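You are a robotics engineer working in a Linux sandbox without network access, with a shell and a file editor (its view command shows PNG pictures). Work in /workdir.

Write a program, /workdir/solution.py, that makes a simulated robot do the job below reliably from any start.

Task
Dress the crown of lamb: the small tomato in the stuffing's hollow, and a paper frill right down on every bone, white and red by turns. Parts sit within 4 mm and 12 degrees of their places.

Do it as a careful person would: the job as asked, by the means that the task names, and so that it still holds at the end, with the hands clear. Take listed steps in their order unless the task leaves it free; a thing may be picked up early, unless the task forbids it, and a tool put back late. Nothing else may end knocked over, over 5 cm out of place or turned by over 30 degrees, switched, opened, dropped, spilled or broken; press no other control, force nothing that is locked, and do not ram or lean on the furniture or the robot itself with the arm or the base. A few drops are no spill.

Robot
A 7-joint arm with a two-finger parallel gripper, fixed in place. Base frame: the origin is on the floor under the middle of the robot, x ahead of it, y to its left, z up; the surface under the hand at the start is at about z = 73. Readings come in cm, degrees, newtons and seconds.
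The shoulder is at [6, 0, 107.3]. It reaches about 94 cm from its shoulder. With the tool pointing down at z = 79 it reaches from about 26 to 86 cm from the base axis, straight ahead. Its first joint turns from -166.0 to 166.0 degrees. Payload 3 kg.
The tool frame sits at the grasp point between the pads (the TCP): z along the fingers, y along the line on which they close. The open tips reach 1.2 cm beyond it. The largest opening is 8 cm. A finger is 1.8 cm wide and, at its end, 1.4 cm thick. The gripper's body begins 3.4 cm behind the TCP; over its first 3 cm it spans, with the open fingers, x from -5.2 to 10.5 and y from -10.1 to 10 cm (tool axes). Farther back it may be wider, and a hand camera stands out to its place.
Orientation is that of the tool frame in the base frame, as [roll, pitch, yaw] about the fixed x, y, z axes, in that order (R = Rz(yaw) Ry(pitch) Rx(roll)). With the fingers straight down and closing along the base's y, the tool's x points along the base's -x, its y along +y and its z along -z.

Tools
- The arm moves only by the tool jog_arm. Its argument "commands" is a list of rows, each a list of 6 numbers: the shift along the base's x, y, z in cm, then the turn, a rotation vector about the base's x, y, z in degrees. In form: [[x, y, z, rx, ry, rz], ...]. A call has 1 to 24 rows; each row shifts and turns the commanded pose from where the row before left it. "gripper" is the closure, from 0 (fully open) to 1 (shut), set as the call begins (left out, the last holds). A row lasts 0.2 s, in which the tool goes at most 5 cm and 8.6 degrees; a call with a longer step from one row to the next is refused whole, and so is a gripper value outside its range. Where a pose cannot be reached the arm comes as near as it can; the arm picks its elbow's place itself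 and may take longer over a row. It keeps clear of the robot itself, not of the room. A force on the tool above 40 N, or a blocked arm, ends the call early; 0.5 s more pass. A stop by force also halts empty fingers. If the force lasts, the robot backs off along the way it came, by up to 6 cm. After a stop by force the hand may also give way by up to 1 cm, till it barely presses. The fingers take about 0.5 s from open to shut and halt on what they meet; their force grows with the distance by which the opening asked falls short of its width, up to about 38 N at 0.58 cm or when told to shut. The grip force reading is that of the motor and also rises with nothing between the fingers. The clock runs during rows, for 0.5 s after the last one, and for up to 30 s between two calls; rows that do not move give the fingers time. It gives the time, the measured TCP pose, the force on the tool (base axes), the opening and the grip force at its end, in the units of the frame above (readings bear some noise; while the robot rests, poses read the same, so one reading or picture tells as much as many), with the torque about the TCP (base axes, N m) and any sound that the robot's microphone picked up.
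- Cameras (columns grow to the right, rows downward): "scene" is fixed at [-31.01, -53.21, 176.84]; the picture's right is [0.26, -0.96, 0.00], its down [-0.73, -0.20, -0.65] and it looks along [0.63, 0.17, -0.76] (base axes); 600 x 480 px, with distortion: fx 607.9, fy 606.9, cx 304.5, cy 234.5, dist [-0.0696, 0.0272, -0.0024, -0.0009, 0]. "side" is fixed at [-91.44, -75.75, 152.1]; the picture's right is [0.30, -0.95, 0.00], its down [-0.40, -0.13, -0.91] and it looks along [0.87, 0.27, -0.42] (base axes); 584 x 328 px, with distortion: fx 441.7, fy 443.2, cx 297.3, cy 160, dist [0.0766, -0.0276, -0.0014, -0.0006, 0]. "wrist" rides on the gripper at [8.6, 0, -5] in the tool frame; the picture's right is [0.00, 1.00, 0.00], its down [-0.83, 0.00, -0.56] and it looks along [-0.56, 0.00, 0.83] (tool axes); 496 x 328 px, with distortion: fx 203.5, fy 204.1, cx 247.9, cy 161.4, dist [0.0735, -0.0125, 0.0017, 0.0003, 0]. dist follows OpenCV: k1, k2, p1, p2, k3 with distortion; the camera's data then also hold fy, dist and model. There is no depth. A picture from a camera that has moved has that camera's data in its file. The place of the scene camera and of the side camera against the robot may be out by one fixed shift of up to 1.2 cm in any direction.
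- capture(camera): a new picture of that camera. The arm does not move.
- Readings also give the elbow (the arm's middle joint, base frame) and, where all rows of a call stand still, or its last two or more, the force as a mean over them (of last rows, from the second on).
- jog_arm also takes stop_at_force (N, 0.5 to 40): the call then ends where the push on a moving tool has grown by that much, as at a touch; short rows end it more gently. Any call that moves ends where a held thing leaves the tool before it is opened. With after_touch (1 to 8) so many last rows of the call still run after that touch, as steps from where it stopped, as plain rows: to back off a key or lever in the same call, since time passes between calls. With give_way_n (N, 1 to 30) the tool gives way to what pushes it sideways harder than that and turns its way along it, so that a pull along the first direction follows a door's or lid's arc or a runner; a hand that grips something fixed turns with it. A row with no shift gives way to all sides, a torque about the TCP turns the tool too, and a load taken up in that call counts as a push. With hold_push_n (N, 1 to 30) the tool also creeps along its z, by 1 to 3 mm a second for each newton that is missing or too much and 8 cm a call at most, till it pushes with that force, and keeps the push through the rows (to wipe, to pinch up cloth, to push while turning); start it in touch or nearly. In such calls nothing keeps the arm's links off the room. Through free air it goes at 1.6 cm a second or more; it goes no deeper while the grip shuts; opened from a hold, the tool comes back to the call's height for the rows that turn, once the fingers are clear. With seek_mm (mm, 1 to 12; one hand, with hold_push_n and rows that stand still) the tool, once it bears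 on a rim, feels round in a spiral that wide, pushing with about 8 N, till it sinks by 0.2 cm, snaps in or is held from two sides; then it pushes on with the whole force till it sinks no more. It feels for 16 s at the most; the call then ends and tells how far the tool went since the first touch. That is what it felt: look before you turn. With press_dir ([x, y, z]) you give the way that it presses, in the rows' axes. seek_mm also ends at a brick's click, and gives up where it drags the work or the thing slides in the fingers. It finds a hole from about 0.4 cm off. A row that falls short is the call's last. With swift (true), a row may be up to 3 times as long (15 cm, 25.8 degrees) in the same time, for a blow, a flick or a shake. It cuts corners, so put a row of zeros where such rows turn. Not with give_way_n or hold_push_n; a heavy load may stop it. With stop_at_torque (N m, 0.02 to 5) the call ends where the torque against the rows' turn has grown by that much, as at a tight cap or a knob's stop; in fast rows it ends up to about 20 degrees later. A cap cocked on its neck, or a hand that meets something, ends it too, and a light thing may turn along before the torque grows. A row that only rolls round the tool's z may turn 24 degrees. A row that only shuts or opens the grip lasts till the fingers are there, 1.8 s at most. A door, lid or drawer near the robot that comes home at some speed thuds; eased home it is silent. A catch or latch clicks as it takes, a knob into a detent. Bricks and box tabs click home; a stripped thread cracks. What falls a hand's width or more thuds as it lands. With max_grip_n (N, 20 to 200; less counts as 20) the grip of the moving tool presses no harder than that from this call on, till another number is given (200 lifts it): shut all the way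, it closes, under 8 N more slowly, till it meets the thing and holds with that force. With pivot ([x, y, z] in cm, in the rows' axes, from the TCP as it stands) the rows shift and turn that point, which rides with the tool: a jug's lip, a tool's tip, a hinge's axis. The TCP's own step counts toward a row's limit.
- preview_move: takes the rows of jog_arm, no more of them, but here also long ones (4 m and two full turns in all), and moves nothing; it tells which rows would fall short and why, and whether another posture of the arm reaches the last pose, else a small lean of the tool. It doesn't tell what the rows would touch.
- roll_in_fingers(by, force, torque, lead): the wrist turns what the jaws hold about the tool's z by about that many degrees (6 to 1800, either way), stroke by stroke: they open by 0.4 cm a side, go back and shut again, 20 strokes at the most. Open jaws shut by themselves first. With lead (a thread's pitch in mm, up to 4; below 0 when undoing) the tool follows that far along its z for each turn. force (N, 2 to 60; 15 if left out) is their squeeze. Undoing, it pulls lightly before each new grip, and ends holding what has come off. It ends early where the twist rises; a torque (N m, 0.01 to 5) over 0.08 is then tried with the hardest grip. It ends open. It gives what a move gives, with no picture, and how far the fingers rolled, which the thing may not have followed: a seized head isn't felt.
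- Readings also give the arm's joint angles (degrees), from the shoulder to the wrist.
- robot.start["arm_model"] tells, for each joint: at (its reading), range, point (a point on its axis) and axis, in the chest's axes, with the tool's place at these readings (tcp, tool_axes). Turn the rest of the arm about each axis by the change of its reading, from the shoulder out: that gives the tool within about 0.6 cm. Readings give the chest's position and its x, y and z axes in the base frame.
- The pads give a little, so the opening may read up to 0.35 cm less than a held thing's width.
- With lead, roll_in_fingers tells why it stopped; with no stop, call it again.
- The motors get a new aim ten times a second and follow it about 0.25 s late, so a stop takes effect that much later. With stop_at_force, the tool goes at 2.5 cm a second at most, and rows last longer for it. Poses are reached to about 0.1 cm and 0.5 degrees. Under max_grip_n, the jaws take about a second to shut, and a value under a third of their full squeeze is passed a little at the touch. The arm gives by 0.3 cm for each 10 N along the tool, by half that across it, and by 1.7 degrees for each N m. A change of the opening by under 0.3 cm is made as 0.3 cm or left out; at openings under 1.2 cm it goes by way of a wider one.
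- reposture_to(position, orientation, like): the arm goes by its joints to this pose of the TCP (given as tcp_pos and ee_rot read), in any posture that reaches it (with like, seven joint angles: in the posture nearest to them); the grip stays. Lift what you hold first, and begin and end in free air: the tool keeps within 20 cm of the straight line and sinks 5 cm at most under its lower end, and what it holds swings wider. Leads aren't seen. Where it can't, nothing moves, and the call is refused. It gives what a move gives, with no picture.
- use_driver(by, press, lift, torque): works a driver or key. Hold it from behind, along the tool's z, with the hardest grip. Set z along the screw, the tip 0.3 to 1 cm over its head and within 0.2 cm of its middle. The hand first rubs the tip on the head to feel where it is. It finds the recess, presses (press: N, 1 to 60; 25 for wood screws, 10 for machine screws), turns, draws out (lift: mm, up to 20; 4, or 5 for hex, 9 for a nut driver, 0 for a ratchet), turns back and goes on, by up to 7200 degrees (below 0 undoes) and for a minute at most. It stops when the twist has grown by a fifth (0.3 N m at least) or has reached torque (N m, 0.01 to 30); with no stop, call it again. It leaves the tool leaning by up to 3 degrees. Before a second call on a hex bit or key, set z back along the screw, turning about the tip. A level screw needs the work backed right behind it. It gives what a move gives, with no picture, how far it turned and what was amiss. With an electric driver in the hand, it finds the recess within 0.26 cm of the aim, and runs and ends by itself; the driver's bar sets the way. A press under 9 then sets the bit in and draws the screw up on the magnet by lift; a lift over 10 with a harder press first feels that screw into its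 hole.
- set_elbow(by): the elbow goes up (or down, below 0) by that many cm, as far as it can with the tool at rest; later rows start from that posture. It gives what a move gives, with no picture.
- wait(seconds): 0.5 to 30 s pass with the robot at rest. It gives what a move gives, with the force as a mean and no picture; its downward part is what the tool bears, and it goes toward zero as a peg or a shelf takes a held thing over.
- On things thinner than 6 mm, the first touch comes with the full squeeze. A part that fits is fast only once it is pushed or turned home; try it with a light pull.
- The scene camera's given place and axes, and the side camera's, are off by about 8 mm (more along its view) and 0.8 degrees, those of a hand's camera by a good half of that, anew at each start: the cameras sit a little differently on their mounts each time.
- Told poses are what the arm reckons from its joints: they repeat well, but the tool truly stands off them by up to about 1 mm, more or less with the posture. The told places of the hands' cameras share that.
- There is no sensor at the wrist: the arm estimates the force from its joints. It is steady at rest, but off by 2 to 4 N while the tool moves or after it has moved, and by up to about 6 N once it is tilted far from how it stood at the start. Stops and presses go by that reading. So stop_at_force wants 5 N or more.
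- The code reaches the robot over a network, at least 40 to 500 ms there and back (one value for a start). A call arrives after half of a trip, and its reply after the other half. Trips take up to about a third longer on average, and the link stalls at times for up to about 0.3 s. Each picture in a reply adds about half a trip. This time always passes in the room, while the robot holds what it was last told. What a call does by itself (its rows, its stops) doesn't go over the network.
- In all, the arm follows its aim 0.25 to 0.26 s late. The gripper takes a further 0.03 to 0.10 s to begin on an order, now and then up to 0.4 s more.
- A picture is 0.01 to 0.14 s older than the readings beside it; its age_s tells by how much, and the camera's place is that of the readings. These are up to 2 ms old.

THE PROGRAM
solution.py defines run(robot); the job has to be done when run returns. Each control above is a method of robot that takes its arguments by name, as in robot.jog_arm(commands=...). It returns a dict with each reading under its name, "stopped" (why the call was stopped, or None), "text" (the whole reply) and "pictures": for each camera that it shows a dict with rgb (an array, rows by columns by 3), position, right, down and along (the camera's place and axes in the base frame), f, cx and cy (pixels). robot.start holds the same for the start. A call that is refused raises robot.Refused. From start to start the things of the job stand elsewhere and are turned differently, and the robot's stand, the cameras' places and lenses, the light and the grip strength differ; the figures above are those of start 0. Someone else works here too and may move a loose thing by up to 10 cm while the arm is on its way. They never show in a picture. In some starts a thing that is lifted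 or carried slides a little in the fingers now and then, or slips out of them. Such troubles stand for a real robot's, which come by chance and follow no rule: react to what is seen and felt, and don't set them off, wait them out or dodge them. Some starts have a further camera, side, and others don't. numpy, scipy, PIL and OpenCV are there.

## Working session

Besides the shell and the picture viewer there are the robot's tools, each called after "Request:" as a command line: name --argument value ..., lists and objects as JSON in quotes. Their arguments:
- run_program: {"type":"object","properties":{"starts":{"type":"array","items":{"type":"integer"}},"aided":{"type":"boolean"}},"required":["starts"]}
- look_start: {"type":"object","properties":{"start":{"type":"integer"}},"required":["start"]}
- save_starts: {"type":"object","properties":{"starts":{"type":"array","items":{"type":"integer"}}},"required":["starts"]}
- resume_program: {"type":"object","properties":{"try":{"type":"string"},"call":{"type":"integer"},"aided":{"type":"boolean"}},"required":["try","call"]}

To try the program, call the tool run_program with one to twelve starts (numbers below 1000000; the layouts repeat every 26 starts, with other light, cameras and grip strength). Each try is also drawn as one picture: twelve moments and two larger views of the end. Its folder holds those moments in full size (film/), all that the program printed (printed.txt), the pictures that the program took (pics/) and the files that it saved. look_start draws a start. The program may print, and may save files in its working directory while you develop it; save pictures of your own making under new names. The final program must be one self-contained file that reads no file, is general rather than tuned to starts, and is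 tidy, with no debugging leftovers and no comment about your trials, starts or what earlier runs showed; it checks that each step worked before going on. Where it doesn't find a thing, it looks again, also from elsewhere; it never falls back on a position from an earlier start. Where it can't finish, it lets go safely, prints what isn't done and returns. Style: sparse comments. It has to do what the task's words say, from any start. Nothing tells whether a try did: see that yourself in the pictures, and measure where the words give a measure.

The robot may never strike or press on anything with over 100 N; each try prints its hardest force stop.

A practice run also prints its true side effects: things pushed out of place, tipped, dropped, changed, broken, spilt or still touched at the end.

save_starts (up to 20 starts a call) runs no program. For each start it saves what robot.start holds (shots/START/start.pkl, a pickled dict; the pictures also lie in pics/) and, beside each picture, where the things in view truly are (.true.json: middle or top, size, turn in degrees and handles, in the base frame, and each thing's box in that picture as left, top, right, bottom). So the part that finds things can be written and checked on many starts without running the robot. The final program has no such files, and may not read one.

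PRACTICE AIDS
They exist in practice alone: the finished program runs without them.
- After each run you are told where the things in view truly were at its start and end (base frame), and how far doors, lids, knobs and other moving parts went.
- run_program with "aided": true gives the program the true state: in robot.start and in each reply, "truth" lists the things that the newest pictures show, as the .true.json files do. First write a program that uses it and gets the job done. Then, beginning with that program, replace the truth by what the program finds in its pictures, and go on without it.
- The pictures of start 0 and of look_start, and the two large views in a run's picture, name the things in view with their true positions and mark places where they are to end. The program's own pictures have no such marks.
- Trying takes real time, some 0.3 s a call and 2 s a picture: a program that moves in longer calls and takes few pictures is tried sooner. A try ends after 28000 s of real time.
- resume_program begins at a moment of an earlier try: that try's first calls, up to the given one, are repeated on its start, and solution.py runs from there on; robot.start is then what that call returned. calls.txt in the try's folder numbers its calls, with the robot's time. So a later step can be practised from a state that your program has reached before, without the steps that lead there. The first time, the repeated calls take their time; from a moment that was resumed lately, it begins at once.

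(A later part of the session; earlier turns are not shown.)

Request:
run_program --starts '[103,111,112,113,114,115,116,117,118,119,120,121]'

```text
start 103: the program ran to its end; ended at 698 s after 382 calls; force stops 0; side effects: none; picture: runs/039_start103/film.png
truly, at the start (base frame, cm): paper frill middle [44.1, 21.4, 75.4], turned 52.0 degrees; paper frill middle [67.5, 34.5, 75.4], turned -150.0 degrees; paper frill middle [55.1, 22.4, 76.4], turned 88.0 degrees; paper frill middle [66.7, 21.9, 76.4], turned 88.0 degrees; paper frill middle [57.9, 10.5, 74.1], turned -40.0 degrees; paper frill middle [66.5, 16.3, 76.4], turned 88.0 degrees; paper frill middle [56.9, 34.9, 75.4], turned 148.0 degrees; paper frill middle [72.9, 34.9, 75.4], turned 130.0 degrees; paper frill middle [60.9, 22.1, 76.4], turned 88.0 degrees; paper frill middle [72.5, 21.6, 76.4], turned 88.0 degrees; paper frill middle [60.7, 16.5, 76.4], turned 88.0 degrees; paper frill middle [72.3, 16.0, 76.4], turned 88.0 degrees; small tomato middle [55.4, -22.7, 74.8], turned 64.0 degrees; frill board middle [63.8, 22.0, 74.3], turned -92.0 degrees
truly, at the end (base frame, cm): paper frill middle [68.6, -10.2, 86.7], turned 58.0 degrees; paper frill middle [57.4, -7.0, 86.7], turned -136.0 degrees; paper frill middle [60.3, 4.2, 86.7], turned -30.0 degrees; paper frill middle [64.6, 5.3, 86.7], turned 127.0 degrees; paper frill middle [56.2, -3.0, 86.7], turned 105.0 degrees; paper frill middle [71.5, 1.2, 86.7], turned 73.0 degrees; paper frill middle [60.4, -10.2, 86.7], turned -34.0 degrees; paper frill middle [57.4, 1.1, 86.7], turned 107.0 degrees; paper frill middle [72.8, -3.0, 86.7], turned 68.0 degrees; paper frill middle [64.6, -11.2, 86.7], turned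 135.0 degrees; paper frill middle [68.7, 4.2, 86.7], turned 90.0 degrees; paper frill middle [71.7, -7.0, 86.7], turned -163.0 degrees; small tomato middle [64.5, -2.8, 83.9], turned -86.0 degrees; frill board middle [63.8, 22.0, 74.3], turned -92.0 degrees
The crown is dressed.

start 111: the program ran to its end; ended at 638 s after 363 calls; force stops 0; side effects: none; picture: runs/039_start111/film.png
truly, at the start (base frame, cm): paper frill middle [64.8, 37.6, 76.4], turned 90.0 degrees; paper frill middle [76.4, 37.6, 76.4], turned 90.0 degrees; paper frill middle [64.8, 32.0, 76.4], turned 90.0 degrees; paper frill middle [76.4, 32.0, 76.4], turned 90.0 degrees; paper frill middle [52.5, 19.9, 75.4], turned -125.0 degrees; paper frill middle [76.4, 26.4, 76.4], turned 90.0 degrees; paper frill middle [70.5, 44.2, 75.4], turned 113.0 degrees; paper frill middle [81.4, 45.2, 75.4], turned 1.0 degrees; paper frill middle [70.6, 32.0, 76.4], turned 90.0 degrees; paper frill middle [88.0, 31.6, 75.4], turned 11.0 degrees; paper frill middle [70.6, 26.4, 76.4], turned 90.0 degrees; paper frill middle [82.2, 26.4, 76.4], turned 90.0 degrees; small tomato middle [73.5, -13.7, 74.8], turned 96.0 degrees
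truly, at the end (base frame, cm): paper frill middle [67.3, 11.2, 86.7], turned 167.0 degrees; paper frill middle [78.5, 14.2, 86.7], turned 5.0 degrees; paper frill middle [81.7, 11.2, 86.7], turned -153.0 degrees; paper frill middle [78.6, -0.2, 86.7], turned 161.0 degrees; paper frill middle [67.3, 2.9, 86.7], turned -102.0 degrees; paper frill middle [70.4, -0.1, 86.7], turned 98.0 degrees; paper frill middle [81.6, 2.8, 86.7], turned 40.0 degrees; paper frill middle [66.2, 7.1, 86.7], turned 17.0 degrees; paper frill middle [74.5, -1.3, 86.7], turned 113.0 degrees; paper frill middle [82.6, 7.1, 86.7], turned -46.0 degrees; paper frill middle [74.5, 15.3, 86.7], turned 112.0 degrees; paper frill middle [70.3, 14.2, 86.7], turned 115.0 degrees; small tomato middle [74.3, 7.2, 83.9], turned -54.0 degrees
The crown is dressed.

start 112: the program ran to its end; ended at 747 s after 373 calls; force stops 0; side effects: none; picture: runs/039_start112/film.png
truly, at the start (base frame, cm): paper frill middle [57.0, 51.9, 76.4], turned 84.0 degrees; paper frill middle [68.5, 50.6, 76.4], turned 84.0 degrees; paper frill middle [56.4, 46.3, 76.4], turned 84.0 degrees; paper frill middle [67.9, 45.1, 76.4], turned 84.0 degrees; paper frill middle [43.4, 31.1, 75.4], turned -49.0 degrees; paper frill middle [67.3, 39.5, 76.4], turned 84.0 degrees; paper frill middle [62.8, 51.2, 76.4], turned 84.0 degrees; paper frill middle [74.3, 50.0, 76.4], turned 84.0 degrees; paper frill middle [62.2, 45.7, 76.4], turned 84.0 degrees; paper frill middle [73.7, 44.4, 76.4], turned 84.0 degrees; paper frill middle [57.9, 35.1, 74.1], turned 18.0 degrees; paper frill middle [73.1, 38.9, 76.4], turned 84.0 degrees; small tomato middle [46.9, 10.2, 74.8], turned 103.0 degrees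; lamb crown roast middle [64.5, 17.0, 80.5], turned -90.0 degrees; serving platter middle [64.5, 17.0, 74.0], turned 90.0 degrees
truly, at the end (base frame, cm): paper frill middle [64.5, 8.7, 86.7], turned -65.0 degrees; paper frill middle [60.4, 24.1, 86.7], turned 76.0 degrees; paper frill middle [64.5, 25.3, 86.7], turned 96.0 degrees; paper frill middle [72.8, 17.0, 86.7], turned 55.0 degrees; paper frill middle [71.7, 12.9, 86.7], turned 82.0 degrees; paper frill middle [68.7, 9.9, 86.7], turned 137.0 degrees; paper frill middle [71.7, 21.2, 86.7], turned 55.0 degrees; paper frill middle [68.7, 24.1, 86.7], turned 169.0 degrees; paper frill middle [57.3, 21.1, 86.7], turned 160.0 degrees; paper frill middle [56.3, 17.1, 86.7], turned -52.0 degrees; paper frill middle [57.3, 12.9, 86.7], turned -75.0 degrees; paper frill middle [60.4, 9.9, 86.7], turned 74.0 degrees; small tomato middle [64.6, 17.0, 83.9], turned -174.0 degrees; lamb crown roast middle [64.5, 17.0, 80.5], turned -90.0 degrees; serving platter middle [64.5, 17.0, 74.0], turned 90.0 degrees
The crown is dressed.

start 113: the program ran to its end; ended at 577 s after 335 calls; force stops 0; side effects: none; picture: runs/039_start113/film.png
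truly, at the start (base frame, cm): paper frill middle [56.4, 26.0, 76.4], turned 90.0 degrees; paper frill middle [66.6, 26.9, 76.4], turned 24.0 degrees; paper frill middle [56.4, 20.4, 76.4], turned 90.0 degrees; paper frill middle [68.0, 20.5, 76.4], turned 90.0 degrees; paper frill middle [45.5, 5.5, 75.4], turned 60.0 degrees; paper frill middle [68.0, 14.9, 76.4], turned 90.0 degrees; paper frill middle [46.0, 24.2, 75.4], turned 97.0 degrees; paper frill middle [68.4, 34.1, 75.4], turned -76.0 degrees; paper frill middle [62.2, 20.5, 76.4], turned 90.0 degrees; paper frill middle [73.8, 20.5, 76.4], turned 90.0 degrees; paper frill middle [62.2, 14.9, 76.4], turned 90.0 degrees; paper frill middle [73.8, 14.9, 76.4], turned 90.0 degrees; small tomato middle [45.6, -13.6, 74.8], turned 80.0 degrees; lamb crown roast middle [64.5, -3.0, 80.5], turned -90.0 degrees; drip cup middle [53.7, -31.1, 74.8], turned 90.0 degrees; serving platter middle [64.5, -3.0, 74.0], turned 90.0 degrees
truly, at the end (base frame, cm): paper frill middle [64.5, -11.3, 86.7], turned 132.0 degrees; paper frill middle [68.5, -10.1, 86.7], turned 123.0 degrees; paper frill middle [71.7, -7.1, 86.7], turned 160.0 degrees; paper frill middle [68.6, 4.2, 86.7], turned 106.0 degrees; paper frill middle [57.5, -7.1, 86.7], turned 46.0 degrees; paper frill middle [60.3, -10.0, 86.7], turned -9.0 degrees; paper frill middle [57.3, 1.1, 86.7], turned 143.0 degrees; paper frill middle [56.3, -3.0, 86.7], turned -91.0 degrees; paper frill middle [64.4, 5.1, 86.7], turned 114.0 degrees; paper frill middle [72.7, -2.9, 86.7], turned 61.0 degrees; paper frill middle [71.7, 1.2, 86.7], turned 68.0 degrees; paper frill middle [60.3, 4.1, 86.7], turned 174.0 degrees; small tomato middle [64.4, -3.2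, 83.9], turned 179.0 degrees; lamb crown roast middle [64.5, -3.0, 80.5], turned -90.0 degrees; drip cup middle [53.7, -31.1, 74.8], turned 90.0 degrees; serving platter middle [64.5, -3.0, 74.0], turned 90.0 degrees
The crown is dressed.

start 114: the program ran to its end; ended at 1181 s after 711 calls; force stops 0; side effects: none; picture: runs/039_start114/film.png
truly, at the start (base frame, cm): paper frill middle [14.9, 39.9, 75.4], turned 32.0 degrees; paper frill middle [22.6, 75.1, 76.4], turned 136.0 degrees; paper frill middle [18.5, 62.9, 76.4], turned 136.0 degrees; paper frill middle [26.6, 71.2, 76.4], turned 136.0 degrees; paper frill middle [26.0, 44.1, 75.4], turned 32.0 degrees; paper frill middle [30.6, 67.3, 76.4], turned 136.0 degrees; paper frill middle [16.8, 69.4, 76.4], turned 172.0 degrees; paper frill middle [28.5, 80.8, 76.4], turned 25.0 degrees; paper frill middle [22.5, 67.0, 76.4], turned 136.0 degrees; paper frill middle [30.6, 75.3, 76.4], turned 136.0 degrees; paper frill middle [36.2, 62.9, 75.4], turned 45.0 degrees; paper frill middle [36.9, 71.9, 76.4], turned -127.0 degrees; small tomato middle [43.6, 27.7, 74.8], turned 155.0 degrees
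truly, at the end (base frame, cm): paper frill middle [53.6, 56.4, 86.7], turned -89.0 degrees; paper frill middle [55.7, 52.7, 86.7], turned 163.0 degrees; paper frill middle [49.9, 42.6, 86.7], turned 130.0 degrees; paper frill middle [41.9, 56.4, 86.7], turned 168.0 degrees; paper frill middle [41.9, 44.7, 86.7], turned 120.0 degrees; paper frill middle [53.6, 44.7, 86.7], turned 177.0 degrees; paper frill middle [39.7, 52.7, 86.7], turned -68.0 degrees; paper frill middle [49.9, 58.6, 86.7], turned -70.0 degrees; paper frill middle [45.6, 58.6, 86.7], turned 131.0 degrees; paper frill middle [39.8, 48.4, 86.7], turned -8.0 degrees; paper frill middle [55.7, 48.4, 86.7], turned 113.0 degrees; paper frill middle [45.7, 42.6, 86.7], turned -137.0 degrees; small tomato middle [48.0, 50.5, 83.9], turned 20.0 degrees
Looking again: a thing slipped out of the fingers.
Looking again: the arm was stopped on its way.
Looking again: the arm was stopped on its way.
Looking again: the arm was stopped on its way.
The crown is dressed.

start 115: the program ran to its end; ended at 549 s after 331 calls; force stops 0; side effects: none; picture: runs/039_start115/film.png
truly, at the start (base frame, cm): paper frill middle [54.9, 26.4, 76.4], turned 90.0 degrees; paper frill middle [66.5, 26.4, 76.4], turned 90.0 degrees; paper frill middle [54.9, 20.8, 76.4], turned 90.0 degrees; paper frill middle [66.5, 20.8, 76.4], turned 90.0 degrees; paper frill middle [41.5, 4.5, 75.4], turned 84.0 degrees; paper frill middle [66.5, 15.2, 76.4], turned 90.0 degrees; paper frill middle [60.7, 26.4, 76.4], turned 90.0 degrees; paper frill middle [59.6, 35.0, 75.4], turned -46.0 degrees; paper frill middle [60.7, 20.8, 76.4], turned 90.0 degrees; paper frill middle [72.3, 20.9, 76.4],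 turned 90.0 degrees; paper frill middle [60.7, 15.2, 76.4], turned 90.0 degrees; paper frill middle [72.3, 15.3, 76.4], turned 90.0 degrees; small tomato middle [47.1, -19.0, 74.8], turned 0.0 degrees; lamb crown roast middle [64.5, -3.0, 80.5], turned -90.0 degrees; serving platter middle [64.5, -3.0, 74.0], turned 90.0 degrees; frill board middle [63.6, 20.8, 74.3], turned -90.0 degrees
truly, at the end (base frame, cm): paper frill middle [64.6, 5.3, 86.7], turned 22.0 degrees; paper frill middle [60.4, 4.2, 86.7], turned 161.0 degrees; paper frill middle [57.3, -7.2, 86.7], turned 126.0 degrees; paper frill middle [68.7, -10.2, 86.7], turned 168.0 degrees; paper frill middle [57.3, 1.1, 86.7], turned 137.0 degrees; paper frill middle [68.6, 4.2, 86.7], turned 105.0 degrees; paper frill middle [64.6, -11.3, 86.7], turned 114.0 degrees; paper frill middle [56.4, -3.0, 86.7], turned -54.0 degrees; paper frill middle [71.7, 1.1, 86.7], turned 69.0 degrees; paper frill middle [60.4, -10.1, 86.7], turned 83.0 degrees; paper frill middle [71.7, -7.1, 86.7], turned 76.0 degrees; paper frill middle [72.8, -3.1, 86.7], turned -15.0 degrees; small tomato middle [64.6, -3.0, 83.9], turned -60.0 degrees; lamb crown roast middle [64.5, -3.0, 80.5], turned -90.0 degrees; serving platter middle [64.5, -3.0, 74.0], turned 90.0 degrees; frill board middle [63.6, 20.8, 74.3], turned -90.0 degrees
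The crown is dressed.

start 116: the program ran to its end; ended at 1451 s after 848 calls; force stops 0; side effects: none; picture: runs/039_start116/film.png
truly, at the start (base frame, cm): paper frill middle [53.9, 36.8, 76.4], turned 107.0 degrees; paper frill middle [65.0, 40.2, 76.4], turned 107.0 degrees; paper frill middle [35.5, 20.7, 75.4], turned -30.0 degrees; paper frill middle [66.7, 34.9, 76.4], turned 107.0 degrees; paper frill middle [57.3, 26.1, 76.4], turned 107.0 degrees; paper frill middle [68.3, 29.5, 76.4], turned 107.0 degrees; paper frill middle [59.5, 38.5, 76.4], turned 107.0 degrees; paper frill middle [75.0, 47.4, 74.1], turned -119.0 degrees; paper frill middle [61.1, 33.1, 76.4], turned 107.0 degrees; paper frill middle [72.2, 36.6, 76.4], turned 107.0 degrees; paper frill middle [65.3, 23.2, 74.1], turned -138.0 degrees; paper frill middle [73.9, 31.3, 76.4], turned 107.0 degrees; small tomato middle [51.5, -11.6, 74.8], turned 83.0 degrees
truly, at the end (base frame, cm): paper frill middle [68.6, -0.1, 86.7], turned 162.0 degrees; paper frill middle [57.5, 2.9, 86.7], turned -173.0 degrees; paper frill middle [56.3, 7.1, 86.7], turned -83.0 degrees; paper frill middle [64.6, 15.3, 86.7], turned 124.0 degrees; paper frill middle [68.7, 14.2, 86.7], turned 105.0 degrees; paper frill middle [71.7, 2.9, 86.7], turned 63.0 degrees; paper frill middle [72.8, 7.0, 86.7], turned 153.0 degrees; paper frill middle [74.5, 48.8, 74.1], turned -106.0 degrees; paper frill middle [60.3, 14.2, 86.7], turned 139.0 degrees; paper frill middle [71.7, 11.2, 86.7], turned 93.0 degrees; paper frill middle [60.5, -0.2, 86.7], turned 141.0 degrees; paper frill middle [64.6, -1.3, 86.7], turned 138.0 degrees; small tomato middle [64.6, 7.0, 83.9],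 turned 38.0 degrees
Looking again: the fingers closed on nothing.
Looking again: the hand met something on its way down.
Not done: 1 of the bones have no frill right down.

start 117: the program ran to its end; ended at 605 s after 335 calls; force stops 0; side effects: none; picture: runs/039_start117/film.png
truly, at the start (base frame, cm): paper frill middle [53.1, 37.5, 76.4], turned 33.0 degrees; paper frill middle [66.4, 37.6, 76.4], turned 90.0 degrees; paper frill middle [54.8, 32.0, 76.4], turned 90.0 degrees; paper frill middle [66.4, 32.0, 76.4], turned 90.0 degrees; paper frill middle [42.1, 23.0, 75.4], turned -62.0 degrees; paper frill middle [66.4, 26.4, 76.4], turned 90.0 degrees; paper frill middle [60.6, 37.6, 76.4], turned 90.0 degrees; paper frill middle [77.2, 41.6, 75.4], turned 159.0 degrees; paper frill middle [60.6, 32.0, 76.4], turned 90.0 degrees; paper frill middle [72.2, 32.0, 76.4], turned 90.0 degrees; paper frill middle [61.1, 24.0, 76.4], turned 53.0 degrees; paper frill middle [72.2, 26.4, 76.4], turned 90.0 degrees; small tomato middle [46.4, -5.9, 74.8], turned 119.0 degrees
truly, at the end (base frame, cm): paper frill middle [60.4, -0.2, 86.7], turned 14.0 degrees; paper frill middle [71.7, 11.1, 86.7], turned 75.0 degrees; paper frill middle [60.4, 14.1, 86.7], turned 144.0 degrees; paper frill middle [71.7, 2.8, 86.7], turned 167.0 degrees; paper frill middle [56.4, 6.9, 86.7], turned -22.0 degrees; paper frill middle [64.5, -1.3, 86.7], turned 130.0 degrees; paper frill middle [72.8, 7.0, 86.7], turned 68.0 degrees; paper frill middle [57.5, 2.8, 86.7], turned -119.0 degrees; paper frill middle [68.7, 14.2, 86.7], turned 83.0 degrees; paper frill middle [57.3, 11.0, 86.7], turned 106.0 degrees; paper frill middle [68.7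, -0.2, 86.7], turned 115.0 degrees; paper frill middle [64.5, 15.3, 86.7], turned 122.0 degrees; small tomato middle [64.5, 6.9, 83.9], turned 126.0 degrees
The crown is dressed.

start 118: the program ran to its end; ended at 876 s after 452 calls; force stops 0; side effects: none; picture: runs/039_start118/film.png
truly, at the start (base frame, cm): paper frill middle [52.3, 37.4, 76.4], turned 88.0 degrees; paper frill middle [63.9, 36.9, 76.4], turned 88.0 degrees; paper frill middle [49.4, 31.5, 76.4], turned 165.0 degrees; paper frill middle [63.7, 31.3, 76.4], turned 88.0 degrees; paper frill middle [53.1, 23.7, 76.4], turned 19.0 degrees; paper frill middle [63.4, 25.7, 76.4], turned 88.0 degrees; paper frill middle [65.4, 45.0, 75.4], turned 71.0 degrees; paper frill middle [79.0, 39.3, 75.4], turned 124.0 degrees; paper frill middle [57.9, 31.5, 76.4], turned 88.0 degrees; paper frill middle [69.5, 31.1, 76.4], turned 88.0 degrees; paper frill middle [57.6, 25.9, 76.4], turned 88.0 degrees; paper frill middle [69.2, 25.5, 76.4], turned 88.0 degrees; small tomato middle [63.3, -13.2, 74.8], turned 115.0 degrees
truly, at the end (base frame, cm): paper frill middle [60.4, -0.2, 86.7], turned 72.0 degrees; paper frill middle [71.6, 11.1, 86.7], turned 73.0 degrees; paper frill middle [68.6, -0.1, 86.7], turned -14.0 degrees; paper frill middle [57.3, 3.0, 86.7], turned -26.0 degrees; paper frill middle [68.6, 14.2, 86.7], turned -155.0 degrees; paper frill middle [71.6, 2.8, 86.7], turned 66.0 degrees; paper frill middle [56.3, 6.9, 86.7], turned 43.0 degrees; paper frill middle [57.3, 11.2, 86.7], turned -20.0 degrees; paper frill middle [60.4, 14.2, 86.7], turned 142.0 degrees; paper frill middle [64.6, -1.2, 86.7], turned 127.0 degrees; paper frill middle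 [72.8, 7.1, 86.7], turned -57.0 degrees; paper frill middle [64.5, 15.2, 86.7], turned 126.0 degrees; small tomato middle [64.4, 7.2, 83.9], turned -38.0 degrees
Looking again: the fingers closed on nothing.
The crown is dressed.

start 119: the program ran to its end; ended at 724 s after 379 calls; force stops 0; side effects: none; picture: runs/039_start119/film.png
truly, at the start (base frame, cm): paper frill middle [54.6, 27.9, 76.4], turned 92.0 degrees; paper frill middle [66.2, 28.4, 76.4], turned 92.0 degrees; paper frill middle [54.8, 22.3, 76.4], turned 92.0 degrees; paper frill middle [66.4, 22.8, 76.4], turned 92.0 degrees; paper frill middle [53.8, 10.9, 74.1], turned 168.0 degrees; paper frill middle [65.3, 17.8, 76.4], turned 48.0 degrees; paper frill middle [60.4, 28.1, 76.4], turned 92.0 degrees; paper frill middle [70.6, 35.4, 75.4], turned -160.0 degrees; paper frill middle [60.6, 22.5, 76.4], turned 92.0 degrees; paper frill middle [72.2, 23.0, 76.4], turned 92.0 degrees; paper frill middle [60.8, 16.9, 76.4], turned 92.0 degrees; paper frill middle [72.4, 17.4, 76.4], turned 92.0 degrees; small tomato middle [56.7, -22.7, 74.8], turned 108.0 degrees; frill board middle [63.5, 22.7, 74.3], turned -88.0 degrees; lamb crown roast middle [64.5, -3.0, 80.5], turned -90.0 degrees; serving platter middle [64.5, -3.0, 74.0], turned 90.0 degrees
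truly, at the end (base frame, cm): paper frill middle [60.3, 4.2, 86.7], turned 36.0 degrees; paper frill middle [57.3, 1.2, 86.7], turned -107.0 degrees; paper frill middle [68.7, 4.2, 86.7], turned -84.0 degrees; paper frill middle [64.5, 5.2, 86.7], turned 133.0 degrees; paper frill middle [56.2, -3.0, 86.7], turned -73.0 degrees; paper frill middle [64.5, -11.3, 86.7], turned 93.0 degrees; paper frill middle [68.6, -10.1, 86.7], turned -140.0 degrees; paper frill middle [57.3, -7.2, 86.7], turned -168.0 degrees; paper frill middle [60.3, -10.2, 86.7], turned 86.0 degrees; paper frill middle [71.6, 1.2, 86.7], turned 70.0 degrees; paper frill middle [72.8, -3.1, 86.7], turned 32.0 degrees; paper frill middle [71.6, -7.0, 86.7], turned -162.0 degrees; small tomato middle [64.4, -3.0, 83.9], turned 86.0 degrees; frill board middle [63.5, 22.7, 74.3], turned -88.0 degrees; lamb crown roast middle [64.5, -3.0, 80.5], turned -90.0 degrees; serving platter middle [64.5, -3.0, 74.0], turned 90.0 degrees
The crown is dressed.

start 120: the program ran to its end; ended at 631 s after 345 calls; force stops 0; side effects: none; picture: runs/039_start120/film.png
truly, at the start (base frame, cm): paper frill middle [53.5, 22.2, 76.4], turned 88.0 degrees; paper frill middle [70.1, 28.9, 75.4], turned 67.0 degrees; paper frill middle [53.3, 16.6, 76.4], turned 88.0 degrees; paper frill middle [64.9, 16.3, 76.4], turned 88.0 degrees; paper frill middle [53.1, 11.0, 76.4], turned 88.0 degrees; paper frill middle [64.7, 10.7, 76.4], turned 88.0 degrees; paper frill middle [59.3, 30.6, 75.4], turned -13.0 degrees; paper frill middle [77.6, 27.8, 75.4], turned -3.0 degrees; paper frill middle [59.1, 16.4, 76.4], turned 88.0 degrees; paper frill middle [70.7, 16.1, 76.4], turned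 88.0 degrees; paper frill middle [57.9, 9.0, 76.4], turned 118.0 degrees; paper frill middle [70.5, 10.5, 76.4], turned 88.0 degrees; small tomato middle [55.9, -27.6, 74.8], turned 57.0 degrees; frill board middle [62.0, 16.3, 74.3], turned -92.0 degrees; lamb crown roast middle [64.5, -8.0, 80.5], turned -90.0 degrees
truly, at the end (base frame, cm): paper frill middle [56.3, -8.1, 86.7], turned -174.0 degrees; paper frill middle [57.6, -3.9, 86.7], turned 39.0 degrees; paper frill middle [68.7, -0.8, 86.7], turned -76.0 degrees; paper frill middle [71.7, -12.1, 86.7], turned -171.0 degrees; paper frill middle [68.7, -15.2, 86.7], turned 135.0 degrees; paper frill middle [71.8, -3.9, 86.7], turned 65.0 degrees; paper frill middle [60.5, -0.8, 86.7], turned -126.0 degrees; paper frill middle [57.6, -12.1, 86.7], turned 41.0 degrees; paper frill middle [72.9, -8.0, 86.7], turned -43.0 degrees; paper frill middle [64.6, -16.2, 86.7], turned 135.0 degrees; paper frill middle [60.4, -15.2, 86.7], turned -161.0 degrees; paper frill middle [64.6, 0.3, 86.7], turned 141.0 degrees; small tomato middle [64.7, -8.0, 83.9], turned -71.0 degrees; frill board middle [62.0, 16.3, 74.3], turned -92.0 degrees; lamb crown roast middle [64.6, -8.0, 80.5], turned -90.0 degrees
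The crown is dressed.

start 121: the program ran to its end; ended at 684 s after 356 calls; force stops 0; side effects: none; picture: runs/039_start121/film.png
truly, at the start (base frame, cm): paper frill middle [28.2, 61.1, 76.4], turned 135.0 degrees; paper frill middle [36.3, 69.3, 76.4], turned 135.0 degrees; paper frill middle [31.2, 34.9, 75.4], turned 82.0 degrees; paper frill middle [40.3, 65.4, 76.4], turned 135.0 degrees; paper frill middle [36.1, 53.2, 76.4], turned 135.0 degrees; paper frill middle [44.3, 61.5, 76.4], turned 135.0 degrees; paper frill middle [32.2, 65.2, 76.4], turned 135.0 degrees; paper frill middle [41.6, 80.5, 75.4], turned 93.0 degrees; paper frill middle [36.2, 61.3, 76.4], turned 135.0 degrees; paper frill middle [46.5, 75.7, 75.4], turned -16.0 degrees; paper frill middle [40.2, 57.3, 76.4], turned 135.0 degrees; paper frill middle [48.4, 65.6, 76.4], turned 135.0 degrees; small tomato middle [65.0, 27.5, 74.8], turned 154.0 degrees
truly, at the end (base frame, cm): paper frill middle [66.4, 49.1, 86.7], turned 30.0 degrees; paper frill middle [66.3, 44.8, 86.7], turned 45.0 degrees; paper frill middle [50.3, 44.9, 86.7], turned 76.0 degrees; paper frill middle [50.3, 49.1, 86.7], turned -148.0 degrees; paper frill middle [56.2, 39.0, 86.7], turned 99.0 degrees; paper frill middle [60.5, 39.0, 86.7], turned 138.0 degrees; paper frill middle [60.4, 55.1, 86.7], turned -28.0 degrees; paper frill middle [52.5, 41.2, 86.7], turned 131.0 degrees; paper frill middle [64.2, 41.1, 86.7], turned 152.0 degrees; paper frill middle [64.0, 52.8, 86.7], turned -68.0 degrees; paper frill middle [52.4, 52.8, 86.7], turned 153.0 degrees; paper frill middle [56.2, 55.0, 86.7], turned -157.0 degrees; small tomato middle [58.2, 47.0, 83.9], turned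 -169.0 degrees
The crown is dressed.
```

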